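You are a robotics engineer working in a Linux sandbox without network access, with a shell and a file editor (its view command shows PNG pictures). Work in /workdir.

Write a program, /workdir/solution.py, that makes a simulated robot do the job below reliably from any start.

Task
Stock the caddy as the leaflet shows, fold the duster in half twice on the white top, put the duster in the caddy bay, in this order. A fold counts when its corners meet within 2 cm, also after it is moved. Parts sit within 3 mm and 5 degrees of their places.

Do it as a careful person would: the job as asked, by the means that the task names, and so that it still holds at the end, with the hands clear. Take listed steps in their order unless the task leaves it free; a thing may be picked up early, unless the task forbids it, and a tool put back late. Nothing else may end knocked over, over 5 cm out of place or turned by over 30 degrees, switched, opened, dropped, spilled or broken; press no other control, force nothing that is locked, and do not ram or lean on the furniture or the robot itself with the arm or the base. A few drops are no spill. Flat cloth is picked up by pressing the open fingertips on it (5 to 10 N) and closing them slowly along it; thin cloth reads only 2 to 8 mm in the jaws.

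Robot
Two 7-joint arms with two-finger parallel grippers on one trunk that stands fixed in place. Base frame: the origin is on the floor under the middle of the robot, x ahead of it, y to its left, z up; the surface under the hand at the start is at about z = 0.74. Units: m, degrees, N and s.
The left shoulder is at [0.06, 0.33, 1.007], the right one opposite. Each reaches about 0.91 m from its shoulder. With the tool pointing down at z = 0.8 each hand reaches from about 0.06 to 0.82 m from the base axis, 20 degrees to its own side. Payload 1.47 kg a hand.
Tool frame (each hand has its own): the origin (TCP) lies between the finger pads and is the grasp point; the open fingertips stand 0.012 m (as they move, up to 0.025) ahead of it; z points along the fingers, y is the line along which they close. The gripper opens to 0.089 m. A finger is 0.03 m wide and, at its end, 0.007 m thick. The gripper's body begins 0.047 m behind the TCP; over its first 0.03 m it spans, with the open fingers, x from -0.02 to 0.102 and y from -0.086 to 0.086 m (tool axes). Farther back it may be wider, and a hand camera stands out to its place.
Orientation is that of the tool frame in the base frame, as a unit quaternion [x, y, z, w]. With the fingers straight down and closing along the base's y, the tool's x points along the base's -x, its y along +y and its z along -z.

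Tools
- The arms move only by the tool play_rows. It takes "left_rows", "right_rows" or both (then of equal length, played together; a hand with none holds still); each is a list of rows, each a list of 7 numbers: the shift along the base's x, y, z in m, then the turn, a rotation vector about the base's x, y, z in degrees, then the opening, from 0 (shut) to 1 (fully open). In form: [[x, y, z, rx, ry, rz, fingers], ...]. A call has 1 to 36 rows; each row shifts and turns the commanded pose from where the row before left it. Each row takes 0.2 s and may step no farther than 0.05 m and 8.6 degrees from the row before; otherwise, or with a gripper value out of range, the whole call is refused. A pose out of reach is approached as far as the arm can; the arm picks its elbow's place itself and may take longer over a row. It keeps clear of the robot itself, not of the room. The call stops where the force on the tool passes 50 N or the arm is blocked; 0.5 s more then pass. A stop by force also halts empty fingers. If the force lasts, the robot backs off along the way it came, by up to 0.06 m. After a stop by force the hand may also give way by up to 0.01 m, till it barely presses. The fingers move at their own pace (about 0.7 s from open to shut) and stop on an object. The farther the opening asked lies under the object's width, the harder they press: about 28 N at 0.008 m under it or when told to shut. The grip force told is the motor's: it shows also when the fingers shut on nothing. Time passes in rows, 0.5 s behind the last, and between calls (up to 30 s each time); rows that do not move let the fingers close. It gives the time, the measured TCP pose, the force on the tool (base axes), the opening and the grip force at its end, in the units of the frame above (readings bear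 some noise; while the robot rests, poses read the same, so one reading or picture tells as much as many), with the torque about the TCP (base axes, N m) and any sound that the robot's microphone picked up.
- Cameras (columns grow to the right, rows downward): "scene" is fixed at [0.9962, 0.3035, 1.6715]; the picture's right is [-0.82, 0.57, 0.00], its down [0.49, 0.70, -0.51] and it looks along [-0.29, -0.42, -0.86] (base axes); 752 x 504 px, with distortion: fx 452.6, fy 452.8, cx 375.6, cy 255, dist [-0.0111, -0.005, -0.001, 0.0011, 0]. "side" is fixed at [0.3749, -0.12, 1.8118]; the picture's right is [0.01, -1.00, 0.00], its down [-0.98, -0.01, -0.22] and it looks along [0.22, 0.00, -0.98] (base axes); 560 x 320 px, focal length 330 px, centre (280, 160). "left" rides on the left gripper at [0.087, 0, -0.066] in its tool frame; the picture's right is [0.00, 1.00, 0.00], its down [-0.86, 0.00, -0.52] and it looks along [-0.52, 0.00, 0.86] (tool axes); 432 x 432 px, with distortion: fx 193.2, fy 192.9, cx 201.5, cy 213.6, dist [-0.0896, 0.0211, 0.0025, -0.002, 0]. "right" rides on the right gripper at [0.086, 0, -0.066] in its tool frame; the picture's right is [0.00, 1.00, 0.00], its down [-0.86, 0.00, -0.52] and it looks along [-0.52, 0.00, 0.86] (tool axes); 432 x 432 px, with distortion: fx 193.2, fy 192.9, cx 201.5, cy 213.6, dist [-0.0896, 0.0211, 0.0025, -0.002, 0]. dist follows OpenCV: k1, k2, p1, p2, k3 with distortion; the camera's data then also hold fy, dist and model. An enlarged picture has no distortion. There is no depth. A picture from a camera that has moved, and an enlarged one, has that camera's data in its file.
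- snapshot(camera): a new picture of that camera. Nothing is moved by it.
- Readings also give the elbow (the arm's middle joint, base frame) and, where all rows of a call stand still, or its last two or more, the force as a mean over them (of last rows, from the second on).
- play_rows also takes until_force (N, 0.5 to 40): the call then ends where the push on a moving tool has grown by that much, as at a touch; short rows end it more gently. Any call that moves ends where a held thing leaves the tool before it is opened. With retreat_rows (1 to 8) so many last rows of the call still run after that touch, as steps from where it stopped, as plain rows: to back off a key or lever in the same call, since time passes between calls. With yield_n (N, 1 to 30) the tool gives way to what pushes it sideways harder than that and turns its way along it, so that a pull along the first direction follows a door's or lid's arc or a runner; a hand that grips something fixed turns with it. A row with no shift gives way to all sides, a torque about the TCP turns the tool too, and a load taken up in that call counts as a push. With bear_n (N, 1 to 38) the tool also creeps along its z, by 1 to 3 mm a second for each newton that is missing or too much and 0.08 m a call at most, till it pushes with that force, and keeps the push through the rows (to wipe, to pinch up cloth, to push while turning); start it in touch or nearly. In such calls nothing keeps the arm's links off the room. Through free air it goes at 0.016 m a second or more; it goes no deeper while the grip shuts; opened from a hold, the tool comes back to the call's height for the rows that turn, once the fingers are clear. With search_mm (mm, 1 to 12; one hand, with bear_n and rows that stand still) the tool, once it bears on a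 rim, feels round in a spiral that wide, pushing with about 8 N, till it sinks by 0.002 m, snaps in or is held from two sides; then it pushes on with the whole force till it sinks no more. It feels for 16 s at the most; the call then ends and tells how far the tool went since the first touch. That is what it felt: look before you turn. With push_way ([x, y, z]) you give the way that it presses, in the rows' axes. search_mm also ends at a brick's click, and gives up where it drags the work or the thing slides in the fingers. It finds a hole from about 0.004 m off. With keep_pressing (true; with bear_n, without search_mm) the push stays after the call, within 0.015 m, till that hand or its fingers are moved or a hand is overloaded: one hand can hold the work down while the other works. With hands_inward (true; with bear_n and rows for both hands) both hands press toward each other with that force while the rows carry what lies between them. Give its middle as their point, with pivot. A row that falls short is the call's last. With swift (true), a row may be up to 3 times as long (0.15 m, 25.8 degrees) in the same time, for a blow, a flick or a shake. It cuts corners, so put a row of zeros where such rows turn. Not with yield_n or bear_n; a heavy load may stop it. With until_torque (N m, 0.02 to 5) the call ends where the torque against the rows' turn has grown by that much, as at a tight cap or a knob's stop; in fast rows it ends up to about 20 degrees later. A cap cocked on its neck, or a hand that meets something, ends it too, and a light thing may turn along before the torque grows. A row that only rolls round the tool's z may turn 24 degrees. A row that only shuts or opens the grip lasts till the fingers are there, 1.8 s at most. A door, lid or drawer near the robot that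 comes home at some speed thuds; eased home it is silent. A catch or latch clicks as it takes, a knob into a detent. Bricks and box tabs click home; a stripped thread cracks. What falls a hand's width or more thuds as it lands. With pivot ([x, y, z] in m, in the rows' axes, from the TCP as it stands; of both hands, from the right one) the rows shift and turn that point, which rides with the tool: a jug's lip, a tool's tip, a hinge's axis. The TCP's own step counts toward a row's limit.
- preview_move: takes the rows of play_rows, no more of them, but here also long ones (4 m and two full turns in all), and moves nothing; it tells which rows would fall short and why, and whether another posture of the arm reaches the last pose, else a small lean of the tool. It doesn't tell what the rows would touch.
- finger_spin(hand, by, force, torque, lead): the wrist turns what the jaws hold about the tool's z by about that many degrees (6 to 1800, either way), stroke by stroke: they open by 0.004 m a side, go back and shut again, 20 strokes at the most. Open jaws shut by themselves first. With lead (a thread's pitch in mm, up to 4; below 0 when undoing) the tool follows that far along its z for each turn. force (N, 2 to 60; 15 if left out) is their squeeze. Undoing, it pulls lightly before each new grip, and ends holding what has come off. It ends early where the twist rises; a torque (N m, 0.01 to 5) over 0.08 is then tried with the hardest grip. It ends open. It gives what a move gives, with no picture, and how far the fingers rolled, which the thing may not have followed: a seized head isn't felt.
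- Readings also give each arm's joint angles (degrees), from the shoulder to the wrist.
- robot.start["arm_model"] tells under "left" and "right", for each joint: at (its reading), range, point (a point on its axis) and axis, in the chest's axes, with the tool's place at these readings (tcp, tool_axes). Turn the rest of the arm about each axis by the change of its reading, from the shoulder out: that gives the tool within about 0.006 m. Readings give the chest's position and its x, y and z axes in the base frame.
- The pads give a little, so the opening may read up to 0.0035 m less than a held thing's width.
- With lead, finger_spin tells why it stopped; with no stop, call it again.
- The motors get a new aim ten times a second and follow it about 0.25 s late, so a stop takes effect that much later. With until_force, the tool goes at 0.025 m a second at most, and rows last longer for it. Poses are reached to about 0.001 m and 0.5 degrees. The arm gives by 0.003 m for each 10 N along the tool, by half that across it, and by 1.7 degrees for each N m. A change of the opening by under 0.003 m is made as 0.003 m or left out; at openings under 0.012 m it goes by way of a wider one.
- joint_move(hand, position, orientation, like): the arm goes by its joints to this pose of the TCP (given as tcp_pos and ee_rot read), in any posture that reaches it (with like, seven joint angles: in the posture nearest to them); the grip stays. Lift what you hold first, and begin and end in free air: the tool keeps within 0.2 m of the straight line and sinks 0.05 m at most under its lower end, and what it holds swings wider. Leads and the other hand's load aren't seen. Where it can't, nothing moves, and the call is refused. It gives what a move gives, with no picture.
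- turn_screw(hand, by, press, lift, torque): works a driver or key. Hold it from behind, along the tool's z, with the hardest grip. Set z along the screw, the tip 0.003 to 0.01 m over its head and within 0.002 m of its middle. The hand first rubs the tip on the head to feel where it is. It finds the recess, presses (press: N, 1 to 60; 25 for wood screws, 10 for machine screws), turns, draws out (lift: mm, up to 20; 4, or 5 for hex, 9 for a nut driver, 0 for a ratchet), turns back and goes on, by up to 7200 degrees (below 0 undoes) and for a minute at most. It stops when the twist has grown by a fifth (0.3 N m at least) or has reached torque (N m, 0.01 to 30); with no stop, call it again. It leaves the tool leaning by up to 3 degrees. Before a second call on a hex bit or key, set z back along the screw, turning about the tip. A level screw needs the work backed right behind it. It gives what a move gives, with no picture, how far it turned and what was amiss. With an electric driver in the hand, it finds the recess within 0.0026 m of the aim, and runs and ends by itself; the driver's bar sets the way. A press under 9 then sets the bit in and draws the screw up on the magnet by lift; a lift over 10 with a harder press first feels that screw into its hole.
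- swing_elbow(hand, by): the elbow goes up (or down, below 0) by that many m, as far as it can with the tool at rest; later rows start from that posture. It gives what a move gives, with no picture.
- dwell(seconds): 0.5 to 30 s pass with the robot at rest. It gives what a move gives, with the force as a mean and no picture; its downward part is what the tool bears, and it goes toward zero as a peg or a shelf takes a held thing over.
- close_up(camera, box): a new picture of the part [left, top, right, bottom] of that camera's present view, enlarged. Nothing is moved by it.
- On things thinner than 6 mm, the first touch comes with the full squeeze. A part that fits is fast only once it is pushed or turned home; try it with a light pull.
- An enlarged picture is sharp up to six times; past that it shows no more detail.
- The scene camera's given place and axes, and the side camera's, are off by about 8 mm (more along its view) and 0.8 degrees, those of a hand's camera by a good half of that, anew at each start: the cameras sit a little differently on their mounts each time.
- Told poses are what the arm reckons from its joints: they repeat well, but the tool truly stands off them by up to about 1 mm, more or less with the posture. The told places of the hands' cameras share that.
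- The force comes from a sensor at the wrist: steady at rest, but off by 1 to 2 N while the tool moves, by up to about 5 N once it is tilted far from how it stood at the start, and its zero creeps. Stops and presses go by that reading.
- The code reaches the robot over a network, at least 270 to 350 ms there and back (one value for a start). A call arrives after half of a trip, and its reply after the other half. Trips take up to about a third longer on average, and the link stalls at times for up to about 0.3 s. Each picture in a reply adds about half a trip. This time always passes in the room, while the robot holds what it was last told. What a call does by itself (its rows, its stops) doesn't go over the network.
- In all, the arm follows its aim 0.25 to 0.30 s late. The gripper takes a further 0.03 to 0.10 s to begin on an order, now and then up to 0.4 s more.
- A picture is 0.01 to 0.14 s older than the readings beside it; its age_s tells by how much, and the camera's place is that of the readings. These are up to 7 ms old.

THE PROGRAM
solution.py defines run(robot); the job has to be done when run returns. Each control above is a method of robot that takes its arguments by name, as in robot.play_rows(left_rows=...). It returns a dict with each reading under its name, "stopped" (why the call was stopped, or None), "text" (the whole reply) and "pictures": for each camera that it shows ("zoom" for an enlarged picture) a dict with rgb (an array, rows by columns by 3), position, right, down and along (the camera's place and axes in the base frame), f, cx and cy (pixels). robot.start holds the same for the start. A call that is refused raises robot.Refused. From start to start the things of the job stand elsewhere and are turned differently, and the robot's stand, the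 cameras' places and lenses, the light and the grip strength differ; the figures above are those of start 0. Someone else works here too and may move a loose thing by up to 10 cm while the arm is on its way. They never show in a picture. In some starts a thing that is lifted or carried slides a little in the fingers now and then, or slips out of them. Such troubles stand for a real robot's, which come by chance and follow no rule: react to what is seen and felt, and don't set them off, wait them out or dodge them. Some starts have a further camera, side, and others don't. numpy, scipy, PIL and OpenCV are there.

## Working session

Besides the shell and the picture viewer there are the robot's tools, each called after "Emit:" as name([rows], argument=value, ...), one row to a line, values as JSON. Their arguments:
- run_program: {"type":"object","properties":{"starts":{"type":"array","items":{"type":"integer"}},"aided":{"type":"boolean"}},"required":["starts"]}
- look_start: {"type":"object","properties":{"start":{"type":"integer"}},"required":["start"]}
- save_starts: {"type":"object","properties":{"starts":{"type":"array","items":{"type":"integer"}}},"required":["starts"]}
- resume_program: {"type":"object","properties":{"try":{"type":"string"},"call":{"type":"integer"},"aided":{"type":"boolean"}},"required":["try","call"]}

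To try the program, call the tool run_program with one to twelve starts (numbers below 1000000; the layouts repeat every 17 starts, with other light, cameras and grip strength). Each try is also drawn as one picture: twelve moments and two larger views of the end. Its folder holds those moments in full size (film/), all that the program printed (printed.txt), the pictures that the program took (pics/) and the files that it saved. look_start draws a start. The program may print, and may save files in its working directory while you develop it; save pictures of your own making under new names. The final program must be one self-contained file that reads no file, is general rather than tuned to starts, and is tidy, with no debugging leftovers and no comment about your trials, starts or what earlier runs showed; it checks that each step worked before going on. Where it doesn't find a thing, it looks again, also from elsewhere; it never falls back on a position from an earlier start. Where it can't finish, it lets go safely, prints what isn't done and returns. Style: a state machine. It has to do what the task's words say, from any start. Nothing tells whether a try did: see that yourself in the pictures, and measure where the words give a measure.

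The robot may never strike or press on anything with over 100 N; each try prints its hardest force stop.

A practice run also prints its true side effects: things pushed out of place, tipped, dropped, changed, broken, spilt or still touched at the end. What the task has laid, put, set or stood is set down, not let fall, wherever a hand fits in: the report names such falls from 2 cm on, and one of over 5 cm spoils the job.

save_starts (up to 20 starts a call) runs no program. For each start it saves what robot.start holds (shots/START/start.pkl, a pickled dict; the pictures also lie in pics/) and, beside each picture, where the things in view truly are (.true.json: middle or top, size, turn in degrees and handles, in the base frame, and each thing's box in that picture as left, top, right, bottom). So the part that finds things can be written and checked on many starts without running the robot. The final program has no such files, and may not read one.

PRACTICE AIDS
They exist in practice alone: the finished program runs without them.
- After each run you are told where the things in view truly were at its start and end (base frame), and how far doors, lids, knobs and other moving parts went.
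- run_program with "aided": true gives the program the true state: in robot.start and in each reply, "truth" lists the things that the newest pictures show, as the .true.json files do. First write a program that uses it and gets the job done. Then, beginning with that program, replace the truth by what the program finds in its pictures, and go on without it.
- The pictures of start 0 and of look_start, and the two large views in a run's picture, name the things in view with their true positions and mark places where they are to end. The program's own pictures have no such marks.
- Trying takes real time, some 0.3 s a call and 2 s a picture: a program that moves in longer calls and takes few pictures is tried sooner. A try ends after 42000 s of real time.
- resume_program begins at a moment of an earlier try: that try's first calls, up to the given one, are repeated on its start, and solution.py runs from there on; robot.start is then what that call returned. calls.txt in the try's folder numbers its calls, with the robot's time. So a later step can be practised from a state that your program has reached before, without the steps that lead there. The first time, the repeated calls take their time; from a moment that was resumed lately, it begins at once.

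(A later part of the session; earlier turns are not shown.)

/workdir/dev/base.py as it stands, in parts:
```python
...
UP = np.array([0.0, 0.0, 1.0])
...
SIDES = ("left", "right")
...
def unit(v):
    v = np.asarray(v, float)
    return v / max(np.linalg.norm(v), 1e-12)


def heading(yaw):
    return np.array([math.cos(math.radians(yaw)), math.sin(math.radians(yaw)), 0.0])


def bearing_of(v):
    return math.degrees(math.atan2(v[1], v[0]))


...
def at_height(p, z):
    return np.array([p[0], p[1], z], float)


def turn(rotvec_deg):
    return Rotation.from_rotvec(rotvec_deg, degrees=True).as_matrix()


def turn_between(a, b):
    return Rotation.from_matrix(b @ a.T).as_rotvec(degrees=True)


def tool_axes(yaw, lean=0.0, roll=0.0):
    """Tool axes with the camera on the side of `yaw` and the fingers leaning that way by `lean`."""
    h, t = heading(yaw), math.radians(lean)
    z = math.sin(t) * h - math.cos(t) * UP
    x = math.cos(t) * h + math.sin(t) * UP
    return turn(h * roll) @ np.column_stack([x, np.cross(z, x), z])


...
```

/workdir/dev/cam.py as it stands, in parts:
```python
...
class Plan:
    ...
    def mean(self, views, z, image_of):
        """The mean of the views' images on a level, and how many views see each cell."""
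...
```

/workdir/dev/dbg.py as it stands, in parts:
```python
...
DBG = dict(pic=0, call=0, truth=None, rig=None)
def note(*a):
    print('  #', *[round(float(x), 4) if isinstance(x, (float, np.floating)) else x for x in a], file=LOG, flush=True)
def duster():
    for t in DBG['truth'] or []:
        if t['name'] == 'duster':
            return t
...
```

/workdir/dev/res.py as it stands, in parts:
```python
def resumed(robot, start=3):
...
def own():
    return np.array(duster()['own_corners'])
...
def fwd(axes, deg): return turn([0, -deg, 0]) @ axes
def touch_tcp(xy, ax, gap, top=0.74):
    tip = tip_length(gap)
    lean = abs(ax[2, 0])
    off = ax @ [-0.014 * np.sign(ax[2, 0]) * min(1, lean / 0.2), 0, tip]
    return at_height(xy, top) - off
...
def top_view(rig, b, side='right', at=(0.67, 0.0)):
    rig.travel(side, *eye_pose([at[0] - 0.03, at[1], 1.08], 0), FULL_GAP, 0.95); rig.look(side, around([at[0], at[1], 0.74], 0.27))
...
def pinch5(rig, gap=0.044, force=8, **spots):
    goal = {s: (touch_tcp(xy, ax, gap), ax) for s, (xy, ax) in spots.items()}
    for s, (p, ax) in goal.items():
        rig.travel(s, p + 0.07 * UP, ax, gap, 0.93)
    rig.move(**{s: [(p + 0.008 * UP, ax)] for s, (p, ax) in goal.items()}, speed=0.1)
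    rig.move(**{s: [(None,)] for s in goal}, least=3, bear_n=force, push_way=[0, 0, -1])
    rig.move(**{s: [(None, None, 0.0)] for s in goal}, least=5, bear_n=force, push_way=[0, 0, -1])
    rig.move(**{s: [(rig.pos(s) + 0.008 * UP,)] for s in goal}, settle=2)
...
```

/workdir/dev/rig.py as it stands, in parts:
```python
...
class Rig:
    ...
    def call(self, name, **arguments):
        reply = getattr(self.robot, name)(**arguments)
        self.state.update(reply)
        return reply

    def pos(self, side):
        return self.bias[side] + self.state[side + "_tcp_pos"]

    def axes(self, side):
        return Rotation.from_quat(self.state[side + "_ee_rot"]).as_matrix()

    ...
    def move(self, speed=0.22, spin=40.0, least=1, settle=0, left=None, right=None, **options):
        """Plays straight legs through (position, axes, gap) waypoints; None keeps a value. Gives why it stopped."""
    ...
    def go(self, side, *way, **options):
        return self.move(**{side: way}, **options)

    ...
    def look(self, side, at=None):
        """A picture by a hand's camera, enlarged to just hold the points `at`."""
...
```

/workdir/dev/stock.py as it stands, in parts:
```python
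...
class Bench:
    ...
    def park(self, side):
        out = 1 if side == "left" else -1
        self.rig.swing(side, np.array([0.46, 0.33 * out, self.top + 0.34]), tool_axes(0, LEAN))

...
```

```bash
cd /workdir/dev && ./ll 027 . 150; ./show 4 380 027:303-340 >/dev/null
```

```text
303 t598.9/10 |l[.450 .190 .919] F[-.7 -.5 -.1] g2.4/23 |r[ .45 -.131 .919] F[.5 .2 .7] g2.4/17 
304 t603.4/24 |l[.765 .191 .786 ] F[-.1 -.6 .4] g2.4/23 |r[ .764 -.131 .784] F[.7 .3 1. ] g2.4/17 
305 t604.8/27 |l[.769 .190 .775] F[-.4 -.6 1.4] g2.4/24 |r[ .770 -.130 .775] F[. .3 1.3] g2.4/17 
306 t607.3/32 |l[.769 .190 .774] F[ .5 -.6 .6] g40.0/0 |r[ .769 -.130 .775] F[.5 .2 1. ] g40.0/0 
307 t608.8/34 |l[.769 .190 .854] F[ .6 -.9 .2] g40.0/0 |r[ .769 -.130 .855] F[.6 .5 .8] g40.0/0 
308 joint t612.3/36 |l[.459 .329 1.079] F[ .3 -.7 -.1] g40.0/0 
309 t615.6/37 |r[.618 .030 .980] F[.8 .3 1.4] g88.9/0 
310 pic right ([[.788,.198,.751][.517,.201,.741][.518,-.134,.741][.777,-.134,.743]],.89)
311 t619.6/40 |l[.684 .191 .833] F[-1.3 -1.6 .2] g43.1/0 
312 t623.0/41 |r[ .685 -.123 .833] F[.7 .3 .3] g44.4/0 
313 t624.7/42 |l[.684 .191 .771] F[-1. -.7 .7] g43.1/0 |r[ .686 -.123 .771] F[.8 .2 .5] g44.4/0 
314 t626.8/45 |l[.685 .191 .766] F[-2.6 -.3 6.4] g43.1/0 |r[ .687 -.123 .766] F[.3 .2 5.7] g44.0/0 
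315 t629.7/50 |l[.686 .190 .767] F[-2.2 -.4 8.3] g2.4/19 |r[ .687 -.122 .767] F[-.4 .7 7.4] g2.4/28 
316 t631.2/54 |l[.684 .191 .769] F[-.7 -.5 .6] g2.4/18 |r[ .685 -.123 .769] F[1. .2 . ] g2.4/28 
317 pic left ([[.77,.197,.751][.538,.201,.741][.539,-.134,.741][.765,-.134,.743]],.79)
318 pic right ([[.77,.197,.751][.538,.201,.741][.539,-.134,.741][.765,-.134,.743]],.79)
319 t636.1/65 |l[.599 .191 .944] F[-.8 -.5 . ] g2.4/18 |r[ .599 -.124 .944] F[ .7 .3 -.5] g2.4/28 
320 pic scene ([[.623,.197,.771][.619,.194,.768][.609,-.134,.771][.629,-.132,.772]],.09)
321 pic left ([[.621,.197,.771][.616,.194,.768][.606,-.134,.771][.626,-.133,.771]],.09)
322 t642.0/83 |l[.781 .192 .776] F[-.2 -.5 2.7] g2.9/18 |r[ .780 -.122 .776] F[.4 .3 1.6] g2.4/27 
323 pic left ([[.66,.201,.741][.648,.199,.741][.656,-.135,.741][.665,-.136,.741]],.46)
324 t650.0/99 |l[.780 .191 .775] F[ .9 -.9 1.8] g40.5/0 |r[ .780 -.123 .776] F[1. .2 2.4] g39.6/0 
325 t651.4/101 |l[.780 .191 .854] F[ .3 -.5 -.9] g40.5/0 |r[ .779 -.123 .853] F[.3 .4 .2] g40.0/0 
326 joint t654.8/103 |l[.459 .329 1.079] F[ .5 -.6 -.2] g40.5/0 
327 t658.9/105 |r[.618 .029 .979] F[.4 .1 .9] g88.9/0 
328 pic right ([[.657,.199,.741][.645,.197,.741][.653,-.134,.743][.663,-.135,.741]],.5)
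```

View /workdir/v/a.png

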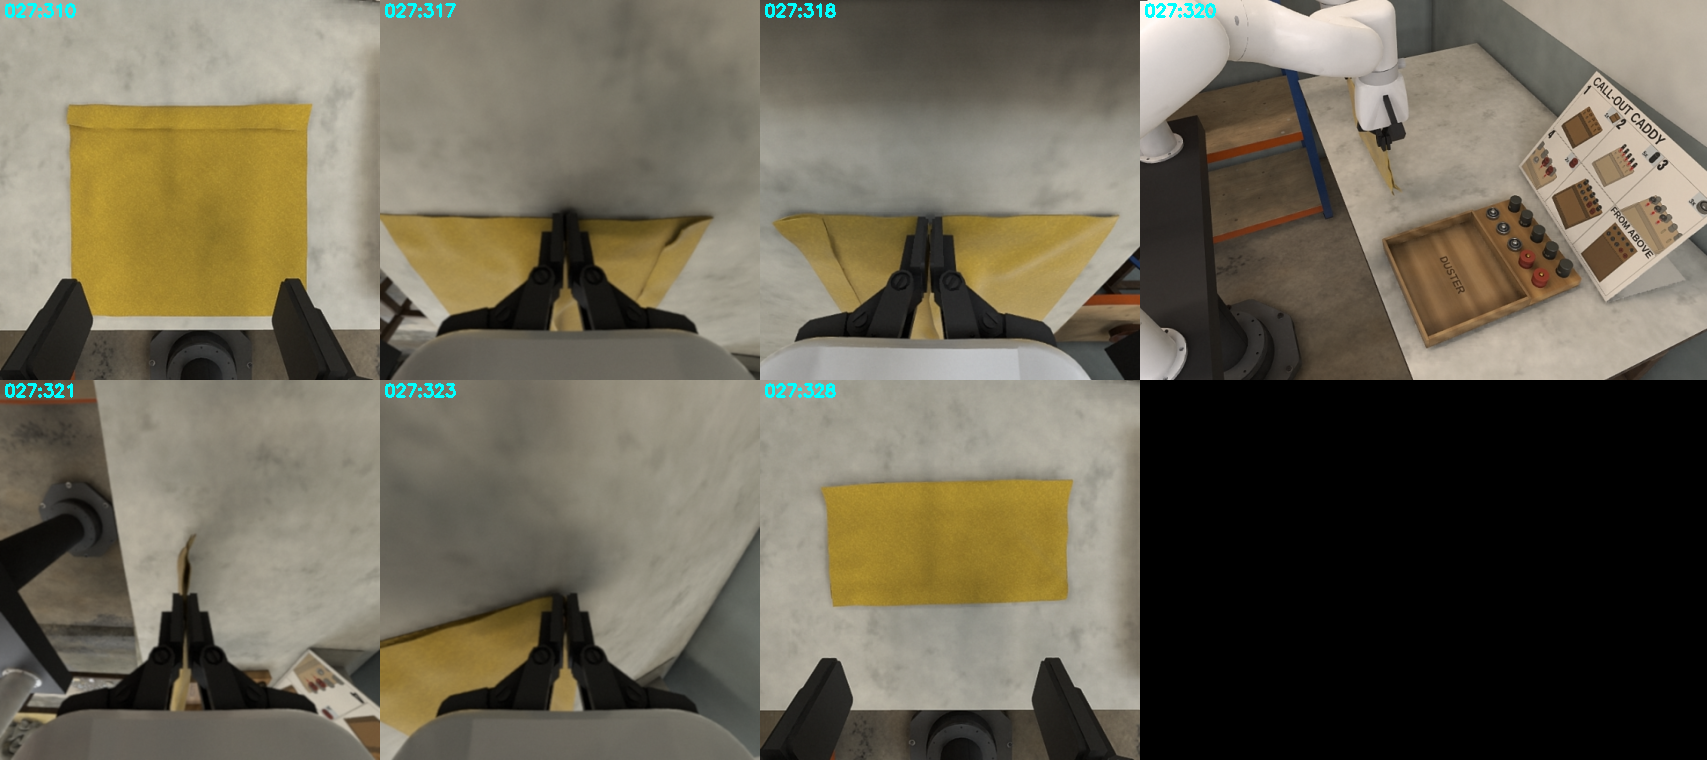

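```bash
cd /workdir/dev && cat >> res.py <<'E'
def pair(mid, psi, half, lean=0, sl=0, sr=0):
    e = heading(psi + 90); F = turn(-lean * e); mid = np.array(mid, float)
    return (mid + half * e, F @ tool_axes(psi + 90, sl)), (mid - half * e, F @ tool_axes(psi - 90, sr))
def duo(rig, *poses, **kw):
    return rig.move(left=[p[0] for p in poses], right=[p[1] for p in poses], **kw)
def release(rig, gap=0.04, sides=SIDES):
    rig.move(**{s: [(None, None, gap)] for s in sides}, least=4)
    rig.move(**{s: [(rig.pos(s) + 0.08 * UP,)] for s in sides})
E
cat > x11.py <<'E'
def run(robot):
    DBG['first'] = 321
    rig, b = resumed(robot)
    h = np.linalg.norm(rig.pos('left') - rig.pos('right')) / 2
    psi = -45; n = heading(psi); end = np.array([0.725, 0.0, 0])
    duo(rig, pair(end - 0.175 * n + 0.945 * UP, psi, h, 0, 15, 0), speed=0.1, spin=20)
    duo(rig, pair(end - 0.155 * n + 0.90 * UP, psi, h, 0, 15, 0), pair(end - 0.02 * n + 0.792 * UP, psi, h, 20, 25, 0), pair(end + 0.779 * UP, psi, h, 25, 25, 0), speed=0.08)
    release(rig); b.park('left'); top_view(rig, b, at=(0.69, 0.03))
    c = own(); p = (c[0] + c[1]) / 2; q = (c[2] + c[3]) / 2; e = unit(at_height(p - q, 0)); n = np.cross(e, UP)
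    m = (p + q) / 2 + 0.085 * n - 0.005 * e; psi = bearing_of(e)
    (pl, al), (pr, ar) = pair(m, psi, 0.066, 0, -12, -12)
    b.park('right')
    pinch5(rig, gap=0.05, left=(pl, al), right=(pr, ar)); rig.look('left'); rig.look('right')
    h = np.linalg.norm(rig.pos('left') - rig.pos('right')) / 2
    duo(rig, pair(at_height(m, 0.85), psi, h, 0, -12, -12), pair([0.60, -0.03, 0.945], 0, h, 0, -12, -12), speed=0.08); rig.look('left')
    duo(rig, pair([0.62, -0.03, 0.90], 0, h, 0, -12, -12), pair([0.74, -0.03, 0.795], 0, h, 20, -12, -12), pair([0.76, -0.03, 0.782], 0, h, 25, -12, -12), speed=0.08)
    release(rig); b.park('left'); top_view(rig, b, at=(0.69, -0.03))
E
./mk base.py cam.py caddy.py parts.py rig.py stock.py dbg.py res.py x11.py
```

```text
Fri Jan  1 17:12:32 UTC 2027
```

Emit:
resume_program(try="027_start3", call=321, aided=true)

```text
start 3: the program crashed; ended at 672 s after 14 calls; force stops 0; side effects: none; picture: runs/028_start3/film.png
truly, at the start (base frame, m): spare capacitor middle [0.548, -0.193, 0.766], turned -87.0 degrees; spare capacitor middle [0.653, -0.166, 0.766], turned -114.0 degrees; spare capacitor middle [0.678, 0.064, 0.766], turned -128.0 degrees; spare capacitor middle [0.766, -0.102, 0.766], turned -54.0 degrees; spare capacitor middle [0.764, -0.191, 0.766], turned -120.0 degrees; spare bearing middle [0.706, -0.071, 0.745], turned -85.0 degrees; spare bearing middle [0.596, -0.124, 0.745], turned -72.0 degrees; spare bearing middle [0.54, -0.128, 0.745], turned -92.0 degrees; rubber bobbin middle [0.624, -0.019, 0.753], turned -110.0 degrees; rubber bobbin middle [0.822, -0.156, 0.753], turned -71.0 degrees; duster middle [0.671, 0.211, 0.761], its own corners [[0.72, 0.25, 0.741], [0.786, 0.159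, 0.742], [0.646, 0.246, 0.792], [0.588, 0.315, 0.744]], 22% lying open; white top top [0.845, -0.065, 0.74], turned -90.0 degrees; caddy bay top [0.649, -0.375, 0.746], turned -90.0 degrees
truly, at the end (base frame, m): spare capacitor middle [0.857, -0.423, 0.772], turned -93.0 degrees; spare capacitor middle [0.858, -0.471, 0.772], turned -119.0 degrees; spare capacitor middle [0.857, -0.374, 0.772], turned -147.0 degrees; spare capacitor middle [0.857, -0.327, 0.772], turned -63.0 degrees; spare capacitor middle [0.857, -0.279, 0.772], turned -127.0 degrees; spare bearing middle [0.799, -0.326, 0.773], turned -98.0 degrees; spare bearing middle [0.799, -0.279, 0.773], turned -82.0 degrees; spare bearing middle [0.799, -0.375, 0.773], turned -105.0 degrees; rubber bobbin middle [0.798, -0.422, 0.781], turned -126.0 degrees; rubber bobbin middle [0.799, -0.471, 0.781], turned -78.0 degrees; duster middle [0.695, 0.035, 0.743], its own corners [[0.764, 0.204, 0.741], [0.749, 0.215, 0.741], [0.523, -0.031, 0.741], [0.55, -0.033, 0.741]], 51% lying open; white top top [0.845, -0.065, 0.74], turned -90.0 degrees; caddy bay top [0.65, -0.375, 0.746], turned -90.0 degrees; wooden caddy middle [0.711, -0.375, 0.769], turned -90.0 degrees; caddy leaflet middle [1.031, -0.357, 0.873], turned -97.0 degrees
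Traceback (most recent call last):
  File "solution.py", line 1356, in run
    pinch5(rig, gap=0.05, left=(pl, al), right=(pr, ar)); rig.look('left'); rig.look('right')
    ~~~~~~^^^^^^^^^^^^^^^^^^^^^^^^^^^^^^^^^^^^^^^^^^^^^^
  File "solution.py", line 1331, in pinch5
    rig.travel(s, p + 0.07 * UP, ax, gap, 0.93)
    ~~~~~~~~~~^^^^^^^^^^^^^^^^^^^^^^^^^^^^^^^^^
  File "solution.py", line 706, in travel
    raise Trouble("a pose was not reached")
<run_path>.Trouble: a pose was not reached
```

```bash
cd /workdir/dev && ./ll 028 . 200; ./show 5 340 028:322-360 >/dev/null
```

```text
322 t640.6/109 |l[.713 .234 .946] F[-1.4 -2.3 1. ] g2.4/18 |r[.490 .012 .944] F[ 1.9 1.3 -.3] g2.4/28 
323 t645.0/125 |l[.835 .109 .780] F[-2.2 -3.6 1.7] g2.4/18 |r[ .613 -.109 .781] F[3.4 3.4 . ] g2.4/28 
324 t647.9/135 |l[.835 .108 .781] F[ .9 -.7 -.3] g40.0/0 |r[ .614 -.108 .781] F[ .6 .5 -.1] g40.0/0 
325 t649.2/138 |l[.836 .112 .857] F[ 1.1 -1.1 -.5] g40.0/0 |r[ .612 -.113 .859] F[ .9 .2 -.4] g40.0/0 
326 joint t652.2/140 |l[.459 .329 1.079] F[ .8 -.6 .1] g40.0/0 
327 t656.6/143 |r[.618 .030 .980] F[.3 . .6] g88.4/0 
328 pic right ([[.764,.204,.741][.749,.215,.741][.523,-.031,.741][.55,-.033,.741]],.51)
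329 joint t659.6/145 |r[ .460 -.330 1.080] F[.3 . 1. ] g88.4/0 
330 t664.1/148 |l[.664 .066 .835] F[-.9 .2 -.2] g49.3/0 
331 t667.6/150 |r[ .710 -.050 .865] F[.5 . .2] g53.2/0 ['right hand out of reach,approached as far as the arm can: row 11 (row 11: the arm is stretched; short by .021 m and 2.0 degrees)']
332 t669.3/151 |r[ .709 -.052 .885] F[ .6 -.5 .3] g49.9/0 ['right hand out of reach,approached as far as the arm can: row 1 (row 1: the arm is stretched; short by .011 m and .0 degrees)']
REFUSED joint_move it found no way there; nothing moved
334 t670.8/152 |r[ .708 -.051 .887 ] F[ .8 -.1 . ] g49.9/0 ['right hand out of reach,approached as far as the arm can: row 1 (row 1: the arm is stretched; short by .036 m and 4.0 degrees)']
335 t671.9/153 |r[ .708 -.052 .885] F[.5 . .4] g49.9/0 ['right hand out of reach,approached as far as the arm can: row 1 (row 1: the arm is stretched; short by .038 m and 4.0 degrees)']
```

View /workdir/v/a.png

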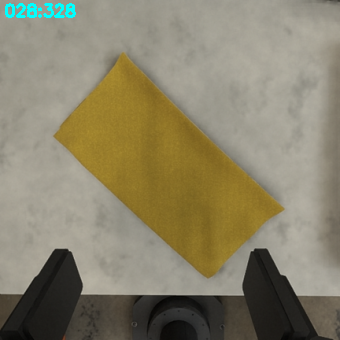

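```bash
cd /workdir/dev && cat >> res.py <<'E'
def tips(mid, psi, half, lean=0, sl=0, sr=0):
    return tuple((p - 0.022 * a[:, 2], a) for p, a in pair(mid, psi, half, lean, sl, sr))
def gaps(rig, tag, psi=0, cam='scene'):
    rig.call('snapshot', camera=cam); c = own(); B = np.array([heading(psi), heading(psi + 90), UP])
    note('GAP', tag, np.round(1e3 * B @ (c[0] - c[1])).astype(int), np.round(1e3 * B @ (c[3] - c[2])).astype(int), np.round(c.mean(0), 3), round(1e3 * math.dist(c[0], c[3])), round(1e3 * math.dist(c[1], c[2])))
E
cat > x12.py <<'E'
def run(robot):
    DBG['first'] = 321
    rig, b = resumed(robot)
    h = np.linalg.norm(rig.pos('left') - rig.pos('right')) / 2
    def T(x, z, l, d=0): return tips([x, 0.033, z], 0, h + d, l)
    def hang(x, l, d=0):
        duo(rig, T(x, 0.925, l, d), speed=0.1); rig.call('dwell', seconds=1.5); gaps(rig, 'hang')
    for tag, x0, l0, d, way in [
        ('fwd vertical', 0.56, 0, 0, [(0.58, 0.88, 0), (0.70, 0.772, 0), (0.72, 0.757, 0)]),
        ('back lean35', 0.80, 35, 0, [(0.78, 0.88, 35), (0.66, 0.772, 35), (0.62, 0.757, 35)]),
        ('edge lean20', 0.47, 0, 0, [(0.47, 0.80, 0), (0.56, 0.77, 10), (0.72, 0.757, 20)]),
        ('back lean35 slack', 0.80, 35, -0.004, [(0.78, 0.88, 35), (0.66, 0.772, 35), (0.62, 0.757, 35)]),
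        ('back lean55 shallow', 0.84, 55, 0, [(0.80, 0.885, 55), (0.62, 0.775, 55), (0.58, 0.757, 55)]),
        ('fwd lean25', 0.60, 0, 0, [(0.62, 0.88, 0), (0.76, 0.772, 20), (0.78, 0.757, 25)]),
        ]:
        hang(x0, l0, d)
        duo(rig, *[T(*w, d) for w in way], speed=0.08); gaps(rig, tag)
        duo(rig, T((way[-1][0] + x0) / 2, 0.87, l0), speed=0.1)
E
./mk base.py cam.py caddy.py parts.py rig.py stock.py dbg.py res.py x12.py
```

```text
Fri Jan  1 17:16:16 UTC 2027
```

Emit:
resume_program(try="027_start3", call=321, aided=true)

```text
start 3: the program ran to its end; ended at 721 s after 36 calls; force stops 0; side effects: duster is still touched; picture: runs/029_start3/film.png
truly, at the start (base frame, m): spare capacitor middle [0.548, -0.193, 0.766], turned -87.0 degrees; spare capacitor middle [0.653, -0.166, 0.766], turned -114.0 degrees; spare capacitor middle [0.678, 0.064, 0.766], turned -128.0 degrees; spare capacitor middle [0.766, -0.102, 0.766], turned -54.0 degrees; spare capacitor middle [0.764, -0.191, 0.766], turned -120.0 degrees; spare bearing middle [0.706, -0.071, 0.745], turned -85.0 degrees; spare bearing middle [0.596, -0.124, 0.745], turned -72.0 degrees; spare bearing middle [0.54, -0.128, 0.745], turned -92.0 degrees; rubber bobbin middle [0.624, -0.019, 0.753], turned -110.0 degrees; rubber bobbin middle [0.822, -0.156, 0.753], turned -71.0 degrees; duster middle [0.671, 0.211, 0.761], its own corners [[0.72, 0.25, 0.741], [0.786, 0.159, 0.742], [0.646, 0.246, 0.792], [0.588, 0.315, 0.744]], 22% lying open; white top top [0.845, -0.065, 0.74], turned -90.0 degrees; caddy bay top [0.649, -0.375, 0.746], turned -90.0 degrees
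truly, at the end (base frame, m): spare capacitor middle [0.857, -0.423, 0.772], turned -93.0 degrees; spare capacitor middle [0.858, -0.471, 0.772], turned -119.0 degrees; spare capacitor middle [0.857, -0.374, 0.772], turned -147.0 degrees; spare capacitor middle [0.857, -0.327, 0.772], turned -63.0 degrees; spare capacitor middle [0.857, -0.279, 0.772], turned -127.0 degrees; spare bearing middle [0.799, -0.326, 0.773], turned -98.0 degrees; spare bearing middle [0.799, -0.279, 0.773], turned -82.0 degrees; spare bearing middle [0.799, -0.375, 0.773], turned -105.0 degrees; rubber bobbin middle [0.798, -0.422, 0.781], turned -126.0 degrees; rubber bobbin middle [0.799, -0.471, 0.781], turned -78.0 degrees; duster middle [0.682, 0.032, 0.797], its own corners [[0.686, 0.198, 0.741], [0.639, 0.199, 0.741], [0.639, -0.135, 0.741], [0.686, -0.135, 0.741]], 20% lying open; white top top [0.845, -0.065, 0.74], turned -90.0 degrees; caddy bay top [0.65, -0.375, 0.746], turned -90.0 degrees; wooden caddy middle [0.711, -0.375, 0.769], turned -90.0 degrees; caddy leaflet middle [1.031, -0.357, 0.873], turned -97.0 degrees
```

```bash
cd /workdir/dev && ./ll 029 "GAP|reach|REF|stop" 200
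```

```text
 # GAP hang [5 3 3] [19 0 0] [.573 .031 .772] 331 328
 # GAP fwd vertical [38 -1 0] [35 -1 0] [.591 .031 .741] 335 335
 # GAP hang [ 8 2 10] [34 1 19] [.819 .032 .778] 333 332
 # GAP back lean35 [-1 -1 9] [-11 -2 17] [.767 .031 .75 ] 335 334
 # GAP hang [7 4 4] [22 1 11] [.485 .031 .775] 332 329
 # GAP edge lean20 [17 0 0] [16 -2 0] [.583 .031 .741] 337 335
 # GAP hang [7 3 7] [33 -1 9] [.814 .031 .775] 335 331
 # GAP back lean35 slack [-2 1 3] [ 0 -1 10] [.77 .031 .745] 336 334
 # GAP hang [ 5 1 11] [23 -1 15] [.861 .032 .778] 335 333
 # GAP back lean55 shallow [-1 -1 2] [ 0 -2 9] [.731 .031 .745] 333 332
 # GAP hang [3 3 1] [16 0 4] [.615 .03 .773] 334 331
 # GAP fwd lean25 [46 0 0] [43 -1 0] [.664 .032 .741] 335 334
```

```bash
cd /workdir/dev && cat >> res.py <<'E'
def prev(rig, tag, **goal):
    rows = {s + '_rows': [[*map(float, p - rig.pos(s)), *map(float, turn_between(rig.axes(s), a)), 0.5]] for s, (p, a) in goal.items()}
    try: t = rig.robot.preview_move(**rows)['text']
    except Exception as e: t = 'REF ' + str(e)
    DBG['call'] += 1
    note('PREV', tag, t[:230].replace('\n', ' '))
E
cat > x13.py <<'E'
def run(robot):
    DBG['first'] = 321
    rig, b = resumed(robot)
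    h = np.linalg.norm(rig.pos('left') - rig.pos('right')) / 2 - 0.001
    def T(x, z, l): return tips([x, 0.033, z], 0, h, l)
    duo(rig, T(0.79, 0.925, 50), speed=0.1); gaps(rig, 'hang')
    duo(rig, T(0.76, 0.885, 50), T(0.61, 0.775, 50), T(0.57, 0.757, 50), speed=0.08); gaps(rig, 'laid')
    rig.move(**{s: [(None, None, 0.02)] for s in SIDES}, least=3)
    rig.move(**{s: [(rig.pos(s) - 0.06 * rig.axes(s)[:, 2],), (rig.pos(s) - 0.06 * rig.axes(s)[:, 2] + 0.06 * UP,)] for s in SIDES}, speed=0.08)
    gaps(rig, 'free'); b.park('left'); top_view(rig, b, at=(0.66, 0.03)); gaps(rig, 'later')
    rig.move(left=[([0.5, 0.2, 0.88], tool_axes(60, 0))], right=[([0.62, -0.15, 0.88], tool_axes(0, 0))])
    for tag, yn, ln, lf in [('a', 0, 40, 0), ('b', 0, 45, -10), ('c', 179, -30, 0), ('d', 179, -20, 0), ('e', 179, -30, 10)]:
        prev(rig, tag, left=(touch_tcp([0.55, 0.033], tool_axes(yn, ln), 0.05), tool_axes(yn, ln)), right=(touch_tcp([0.675, 0.033], tool_axes(0, lf), 0.05), tool_axes(0, lf)))
E
./mk base.py cam.py caddy.py parts.py rig.py stock.py dbg.py res.py x13.py
```

```text
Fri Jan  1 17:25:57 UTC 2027
```

Emit:
resume_program(try="027_start3", call=321, aided=true)

```text
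start 3: the program ran to its end; ended at 668 s after 19 calls; force stops 0; side effects: none; picture: runs/030_start3/film.png
truly, at the start (base frame, m): spare capacitor middle [0.548, -0.193, 0.766], turned -87.0 degrees; spare capacitor middle [0.653, -0.166, 0.766], turned -114.0 degrees; spare capacitor middle [0.678, 0.064, 0.766], turned -128.0 degrees; spare capacitor middle [0.766, -0.102, 0.766], turned -54.0 degrees; spare capacitor middle [0.764, -0.191, 0.766], turned -120.0 degrees; spare bearing middle [0.706, -0.071, 0.745], turned -85.0 degrees; spare bearing middle [0.596, -0.124, 0.745], turned -72.0 degrees; spare bearing middle [0.54, -0.128, 0.745], turned -92.0 degrees; rubber bobbin middle [0.624, -0.019, 0.753], turned -110.0 degrees; rubber bobbin middle [0.822, -0.156, 0.753], turned -71.0 degrees; duster middle [0.671, 0.211, 0.761], its own corners [[0.72, 0.25, 0.741], [0.786, 0.159, 0.742], [0.646, 0.246, 0.792], [0.588, 0.315, 0.744]], 22% lying open; white top top [0.845, -0.065, 0.74], turned -90.0 degrees; caddy bay top [0.649, -0.375, 0.746], turned -90.0 degrees
truly, at the end (base frame, m): spare capacitor middle [0.857, -0.423, 0.772], turned -93.0 degrees; spare capacitor middle [0.858, -0.471, 0.772], turned -119.0 degrees; spare capacitor middle [0.857, -0.374, 0.772], turned -147.0 degrees; spare capacitor middle [0.857, -0.327, 0.772], turned -63.0 degrees; spare capacitor middle [0.857, -0.279, 0.772], turned -127.0 degrees; spare bearing middle [0.799, -0.326, 0.773], turned -98.0 degrees; spare bearing middle [0.799, -0.279, 0.773], turned -82.0 degrees; spare bearing middle [0.799, -0.375, 0.773], turned -105.0 degrees; rubber bobbin middle [0.798, -0.422, 0.781], turned -126.0 degrees; rubber bobbin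 middle [0.799, -0.471, 0.781], turned -78.0 degrees; duster middle [0.643, 0.031, 0.742], its own corners [[0.723, 0.198, 0.743], [0.723, 0.198, 0.741], [0.72, -0.133, 0.742], [0.722, -0.138, 0.745]], 52% lying open; white top top [0.845, -0.065, 0.74], turned -90.0 degrees; caddy bay top [0.65, -0.375, 0.746], turned -90.0 degrees; wooden caddy middle [0.711, -0.375, 0.769], turned -90.0 degrees
```

```bash
cd /workdir/dev && ./ll 030 "GAP|reach|REF|stop|PREV|pic" 260; ./show 3 300 030:328-332 > /dev/null
```

```text
 # GAP hang [ 3 4 12] [32 2 11] [.814 .032 .777] 332 330
 # GAP laid [-1 0 2] [ 2 -5 3] [.722 .031 .743] 336 331
 # GAP free [0 0 2] [ 2 -5 3] [.722 .031 .743] 336 331
333 pic right ([[.723,.198,.743][.723,.198,.741][.72,-.133,.742][.722,-.138,.745]],.52)
 # GAP later [0 0 2] [ 2 -5 3] [.722 .031 .743] 336 331
 # PREV a every row is in reach
 # PREV b right hand would fall short: row 1 (row 1: the arm is stretched; short by .03 m and 1.0 degrees; no clear posture reaches the last pose from here; it does with the tool turned by [21.0,-21.0,-4.0] degrees about the base axes)
 # PREV c every row is in reach
 # PREV d every row is in reach
 # PREV e left hand would fall short: row 1 (row 1: the arm would meet the other arm; short by .007 m and 4.0 degrees; another posture of the arm reaches the last pose)
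```

View /workdir/v/a.png

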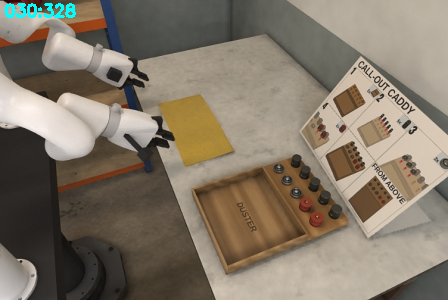

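```bash
cd /workdir/dev && cat >> res.py <<'E'
def four(rig, tag, cam='scene', box=None):
    rig.call('close_up', camera=cam, box=box) if box else rig.call('snapshot', camera=cam)
    c = own(); m = c.mean(0)
    note('FOUR', tag, np.round(m, 3), np.round(1e3 * (c - m)).astype(int).tolist(), 'max', round(1e3 * max(math.dist(a, b) for a in c for b in c)), duster()['lies_open'])
def back_off(rig, sides=SIDES, gap=0.02):
    rig.move(**{s: [(None, None, gap)] for s in sides}, least=3)
    rig.move(**{s: [(rig.pos(s) - 0.06 * rig.axes(s)[:, 2],), (rig.pos(s) - 0.06 * rig.axes(s)[:, 2] + 0.06 * UP,)] for s in sides}, speed=0.08)
E
cat > x14.py <<'E'
def run(robot):
    DBG['first'] = 335
    rig, b = resumed(robot)
    y = 0.031
    rig.go('left', ([0.5, 0.1, 0.86], tool_axes(179, -25)))
    pinch5(rig, gap=0.05, left=([0.57, y], tool_axes(179.9, -25)), right=([0.70, y], tool_axes(0, 8))); rig.look('left'); rig.look('right')
    g = [rig.pos(s) + 0.022 * rig.axes(s)[:, 2] for s in SIDES]; h = math.dist(*g) / 2; m = (g[0] + g[1]) / 2
    note('h', h, m)
    duo(rig, tips(at_height(m, 0.925), 90, h, 0, -25, 8), speed=0.08); four(rig, 'up')
    duo(rig, tips([0.70, 0, 0.925], 45, h, 25, -20, 0), tips([0.79, -0.02, 0.925], 0, h, 50, -12, -12), speed=0.08, spin=25); four(rig, 'hang')
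    def T(x, z, l): return tips([x, -0.02, z], 0, h, l, -12, -12)
    duo(rig, T(0.76, 0.885, 50), T(0.61, 0.777, 50), T(0.57, 0.76, 50), speed=0.08); four(rig, 'laid')
    back_off(rig, gap=0.025); b.park('left'); top_view(rig, b, at=(0.66, -0.02)); four(rig, 'free')
E
./mk base.py cam.py caddy.py parts.py rig.py stock.py dbg.py res.py x14.py
```

```text
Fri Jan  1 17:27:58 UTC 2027
```

Emit:
resume_program(try="030_start3", call=335, aided=true)

```text
start 3: the program ran to its end; ended at 723 s after 23 calls; force stops 0; side effects: none; picture: runs/031_start3/film.png
truly, at the start (base frame, m): spare capacitor middle [0.548, -0.193, 0.766], turned -87.0 degrees; spare capacitor middle [0.653, -0.166, 0.766], turned -114.0 degrees; spare capacitor middle [0.678, 0.064, 0.766], turned -128.0 degrees; spare capacitor middle [0.766, -0.102, 0.766], turned -54.0 degrees; spare capacitor middle [0.764, -0.191, 0.766], turned -120.0 degrees; spare bearing middle [0.706, -0.071, 0.745], turned -85.0 degrees; spare bearing middle [0.596, -0.124, 0.745], turned -72.0 degrees; spare bearing middle [0.54, -0.128, 0.745], turned -92.0 degrees; rubber bobbin middle [0.624, -0.019, 0.753], turned -110.0 degrees; rubber bobbin middle [0.822, -0.156, 0.753], turned -71.0 degrees; duster middle [0.671, 0.211, 0.761], its own corners [[0.72, 0.25, 0.741], [0.786, 0.159, 0.742], [0.646, 0.246, 0.792], [0.588, 0.315, 0.744]], 22% lying open; white top top [0.845, -0.065, 0.74], turned -90.0 degrees; caddy bay top [0.649, -0.375, 0.746], turned -90.0 degrees
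truly, at the end (base frame, m): spare capacitor middle [0.857, -0.423, 0.772], turned -93.0 degrees; spare capacitor middle [0.858, -0.471, 0.772], turned -119.0 degrees; spare capacitor middle [0.857, -0.374, 0.772], turned -147.0 degrees; spare capacitor middle [0.857, -0.327, 0.772], turned -63.0 degrees; spare capacitor middle [0.857, -0.279, 0.772], turned -127.0 degrees; spare bearing middle [0.799, -0.326, 0.773], turned -98.0 degrees; spare bearing middle [0.799, -0.279, 0.773], turned -82.0 degrees; spare bearing middle [0.799, -0.375, 0.773], turned -105.0 degrees; rubber bobbin middle [0.798, -0.422, 0.781], turned -126.0 degrees; rubber bobbin middle [0.799, -0.471, 0.781], turned -78.0 degrees; duster middle [0.642, -0.019, 0.745], its own corners [[0.717, -0.104, 0.743], [0.719, -0.103, 0.741], [0.718, -0.092, 0.742], [0.711, -0.097, 0.741]], 27% lying open; white top top [0.845, -0.065, 0.74], turned -90.0 degrees; caddy bay top [0.65, -0.375, 0.746], turned -90.0 degrees
```

```bash
cd /workdir/dev && ./ll 031 . 200; ./show 4 340 031:336-370 > /dev/null
```

```text
336 t671.6/86 |l[.5 .100 .860] F[-.2 -.4 -.2] g20.0/0 
337 t673.2/88 |l[.572 .031 .835] F[ .4 -.5 -.2] g50.4/0 
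338 t676.1/90 |r[.707 .031 .833] F[.7 .1 .1] g50.4/0 
339 t678.0/93 |l[.573 .030 .775] F[ . -.7 -.3] g50.4/0 |r[.706 .030 .772 ] F[.8 .3 .3] g50.4/0 
340 t679.5/99 |l[.573 .030 .768] F[-1.1 -.5 4.7] g50.8/0 |r[.706 .031 .767 ] F[ .2 -1. 5.8] g50.8/1 
341 t683.1/125 |l[.574 .030 .77 ] F[1.3 . 7.9] g3.5/28 |r[.707 .032 .769 ] F[.4 .2 7.8] g7.3/18 
342 t684.6/137 |l[.573 .031 .772] F[2.2 . 1.7] g2.9/28 |r[.706 .030 .770] F[-.8 .2 .6] g7.3/18 
343 pic left ([[.723,.181,.743][.724,.182,.741][.704,-.118,.742][.706,-.121,.745]],.45)
344 pic right ([[.723,.181,.743][.724,.182,.741][.704,-.118,.742][.706,-.121,.745]],.45)
 # h .063 [.646 .030 .750]
345 t689.0/168 |l[.573 .030 .931] F[ 1.6 -.2 -.8] g2.9/28 |r[.705 .030 .918] F[-.7 .1 .4] g7.3/17 ['right hand out of reach,approached as far as the arm can: row 11 (row 11: the arm is stretched; shor
 # FOUR up [.689 .021 .748] [[19,24,-1][13,17,-7][-18,-15,2][-15,-27,5]] max 62 .1
347 t694.7/209 |l[.772 .043 .939] F[ .4 -4.8 -.7] g2.4/28 |r[ .772 -.085 .938] F[. 3.5 1.6] g5.9/14 
 # FOUR hang [ .79 -.089 .775] [[28,-2,8][18,0,-2][-13,-1,-4][-32,3,-1]] max 62 .08
349 t700.0/252 |l[.553 .045 .773] F[ .5 -8.6 .4] g2.9/28 |r[ .553 -.085 .775] F[.2 7.6 1. ] g5.9/14 
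 # FOUR laid [ .715 -.099 .742] [[0,-5,1][3,-4,0][2,7,0][-5,2,-1]] max 12 .26
351 t708.3/313 |l[.553 .043 .773 ] F[ 1.1 -.3 -1.2] g24.9/0 |r[ .553 -.085 .774] F[-.5 -.4 2.2] g24.4/0 
352 t710.8/321 |l[.510 .065 .871] F[ 1.1 -.4 -1.1] g24.9/0 |r[ .509 -.103 .871] F[-.6 -.5 2.2] g24.4/0 
353 joint t714.6/325 |l[.458 .329 1.080] F[ .3 -.6 -.2] g24.9/0 
354 t716.0/326 |r[ .509 -.102 .950] F[-.4 -.7 1.9] g24.4/0 
355 joint t719.7/329 |r[ .589 -.020 .980] F[.5 .1 .7] g24.4/0 
356 t721.4/330 |r[ .588 -.019 .979 ] F[.3 .3 1.1] g88.9/0 
357 pic right ([[.717,-.104,.743][.719,-.103,.741][.718,-.092,.742][.711,-.097,.741]],.27)
 # FOUR free [ .716 -.099 .742] [[1,-5,1][3,-4,-1][2,7,0][-5,2,-1]] max 12 .27
```

View /workdir/v/a.png

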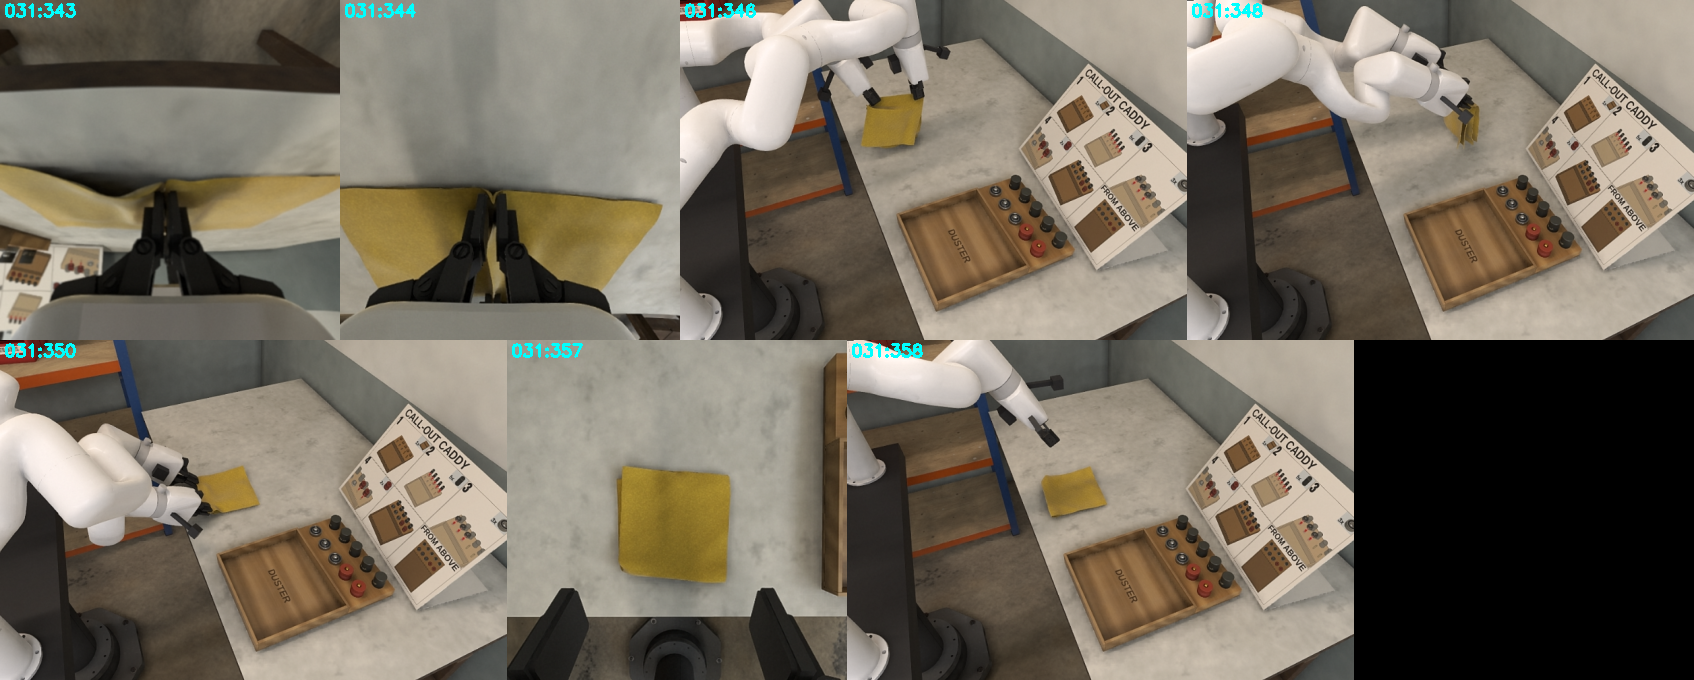

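```bash
cd /workdir/dev && cat > x15.py <<'E'
def run(robot):
    DBG['first'] = 358
    rig, b = resumed(robot)
    ax = tool_axes(-90, 0)
    pinch5(rig, gap=0.044, right=([0.585, -0.02], ax)); rig.look('right')
    def T(x, y, z, l): 
        a = fwd(ax, l); return (np.array([x, y, z]) - 0.022 * a[:, 2], a)
    rig.go('right', T(0.62, -0.02, 0.84, 10), T(0.70, -0.02, 0.92, 25), speed=0.08); four(rig, 'up', box=[300, 60, 560, 260])
    rig.go('right', T(0.735, -0.375, 0.92, 35), speed=0.1); four(rig, 'over')
    rig.go('right', T(0.72, -0.375, 0.875, 35), T(0.62, -0.375, 0.79, 35), T(0.595, -0.375, 0.77, 25), speed=0.06); four(rig, 'laid')
    rig.go('right', T(0.595, -0.375, 0.762, 0), speed=0.06)
    rig.go('right', (None,), least=2, bear_n=4, push_way=[0, 0, -1])
    rig.go('right', (None, None, 0.05), least=5, bear_n=4, push_way=[0, 0, -1])
    rig.go('right', (rig.pos('right') + 0.08 * UP,))
    top_view(rig, b, at=(0.68, -0.375)); four(rig, 'free')
E
./mk base.py cam.py caddy.py parts.py rig.py stock.py dbg.py res.py x15.py
```

```text
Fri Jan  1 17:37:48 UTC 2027
```

Emit:
resume_program(try="031_start3", call=358, aided=true)

```text
start 3: the program ran to its end; ended at 761 s after 19 calls; force stops 0; side effects: none; picture: runs/032_start3/film.png
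truly, at the start (base frame, m): spare capacitor middle [0.548, -0.193, 0.766], turned -87.0 degrees; spare capacitor middle [0.653, -0.166, 0.766], turned -114.0 degrees; spare capacitor middle [0.678, 0.064, 0.766], turned -128.0 degrees; spare capacitor middle [0.766, -0.102, 0.766], turned -54.0 degrees; spare capacitor middle [0.764, -0.191, 0.766], turned -120.0 degrees; spare bearing middle [0.706, -0.071, 0.745], turned -85.0 degrees; spare bearing middle [0.596, -0.124, 0.745], turned -72.0 degrees; spare bearing middle [0.54, -0.128, 0.745], turned -92.0 degrees; rubber bobbin middle [0.624, -0.019, 0.753], turned -110.0 degrees; rubber bobbin middle [0.822, -0.156, 0.753], turned -71.0 degrees; duster middle [0.671, 0.211, 0.761], its own corners [[0.72, 0.25, 0.741], [0.786, 0.159, 0.742], [0.646, 0.246, 0.792], [0.588, 0.315, 0.744]], 22% lying open; white top top [0.845, -0.065, 0.74], turned -90.0 degrees; caddy bay top [0.649, -0.375, 0.746], turned -90.0 degrees
truly, at the end (base frame, m): spare capacitor middle [0.857, -0.423, 0.772], turned -93.0 degrees; spare capacitor middle [0.858, -0.471, 0.772], turned -119.0 degrees; spare capacitor middle [0.857, -0.374, 0.772], turned -147.0 degrees; spare capacitor middle [0.857, -0.327, 0.772], turned -63.0 degrees; spare capacitor middle [0.857, -0.279, 0.772], turned -127.0 degrees; spare bearing middle [0.799, -0.326, 0.773], turned -98.0 degrees; spare bearing middle [0.799, -0.279, 0.773], turned -82.0 degrees; spare bearing middle [0.799, -0.375, 0.773], turned -105.0 degrees; rubber bobbin middle [0.798, -0.422, 0.781], turned -126.0 degrees; rubber bobbin middle [0.799, -0.471, 0.781], turned -78.0 degrees; duster middle [0.655, -0.37, 0.759], its own corners [[0.711, -0.454, 0.747], [0.746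, -0.412, 0.75], [0.739, -0.43, 0.748], [0.697, -0.364, 0.747]], 22% lying open; white top top [0.845, -0.065, 0.74], turned -90.0 degrees; caddy bay top [0.65, -0.375, 0.746], turned -90.0 degrees; wooden caddy middle [0.711, -0.375, 0.769], turned -90.0 degrees; caddy leaflet middle [1.031, -0.357, 0.873], turned -97.0 degrees
```

```bash
cd /workdir/dev && ./ll 032 . 160; ./show 3 380 032:359-390 > /dev/null
```

```text
359 t726.0/237 |r[ .585 -.020 .833] F[ .7 -.3 .1] g44.0/0 
360 t727.7/239 |r[ .584 -.019 .771] F[ .6 -.3 .2] g44.0/0 
361 t729.3/244 |r[ .586 -.019 .767] F[-.9 -1.1 6.3] g44.4/1 
362 t732.2/262 |r[ .587 -.018 .769] F[1.1 .2 8.2] g6.8/20 
363 t733.7/272 |r[ .584 -.019 .771] F[.9 .3 .9] g5.3/28 
364 pic right ([[.698,-.104,.744][.718,-.098,.742][.718,-.091,.741][.711,-.096,.741]],.23)
365 t737.9/299 |r[ .690 -.020 .94 ] F[.6 .1 .3] g4.8/28 
 # FOUR up [ .71 -.083 .773] [[9,-21,39][18,7,0][-5,1,-9][-22,13,-32]] max 85 .1
367 t743.0/329 |r[ .722 -.375 .937] F[ .1 -.4 .8] g4.8/28 
 # FOUR over [ .735 -.414 .772] [[23,-43,38][17,4,-4][0,-13,-10][-40,51,-25]] max 130 .1
369 t748.0/362 |r[ .585 -.374 .790] F[.8 . .7] g4.8/28 
 # FOUR laid [ .72 -.414 .748] [[-19,-37,-1][24,5,4][17,-16,0][-24,49,-1]] max 86 .21
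371 t750.3/378 |r[ .595 -.375 .784] F[ 1.6 -.1 1.3] g4.4/28 
372 t751.7/387 |r[ .595 -.375 .783] F[ 1.1 -.3 2.8] g4.4/28 
373 t754.6/402 |r[ .595 -.375 .772] F[ .3 -.1 3.3] g50.4/0 
374 t755.9/409 |r[ .594 -.374 .852 ] F[ 1. -.3 -.1] g50.4/0 
375 t759.2/411 |r[ .608 -.374 .979] F[ .8 -.5 .9] g88.9/0 
376 pic right ([[.711,-.454,.747][.746,-.412,.75][.739,-.43,.748][.697,-.364,.747]],.22)
 # FOUR free [ .723 -.415 .748] [[-12,-39,-1][23,3,2][16,-15,0][-26,51,-1]] max 91 .22
```

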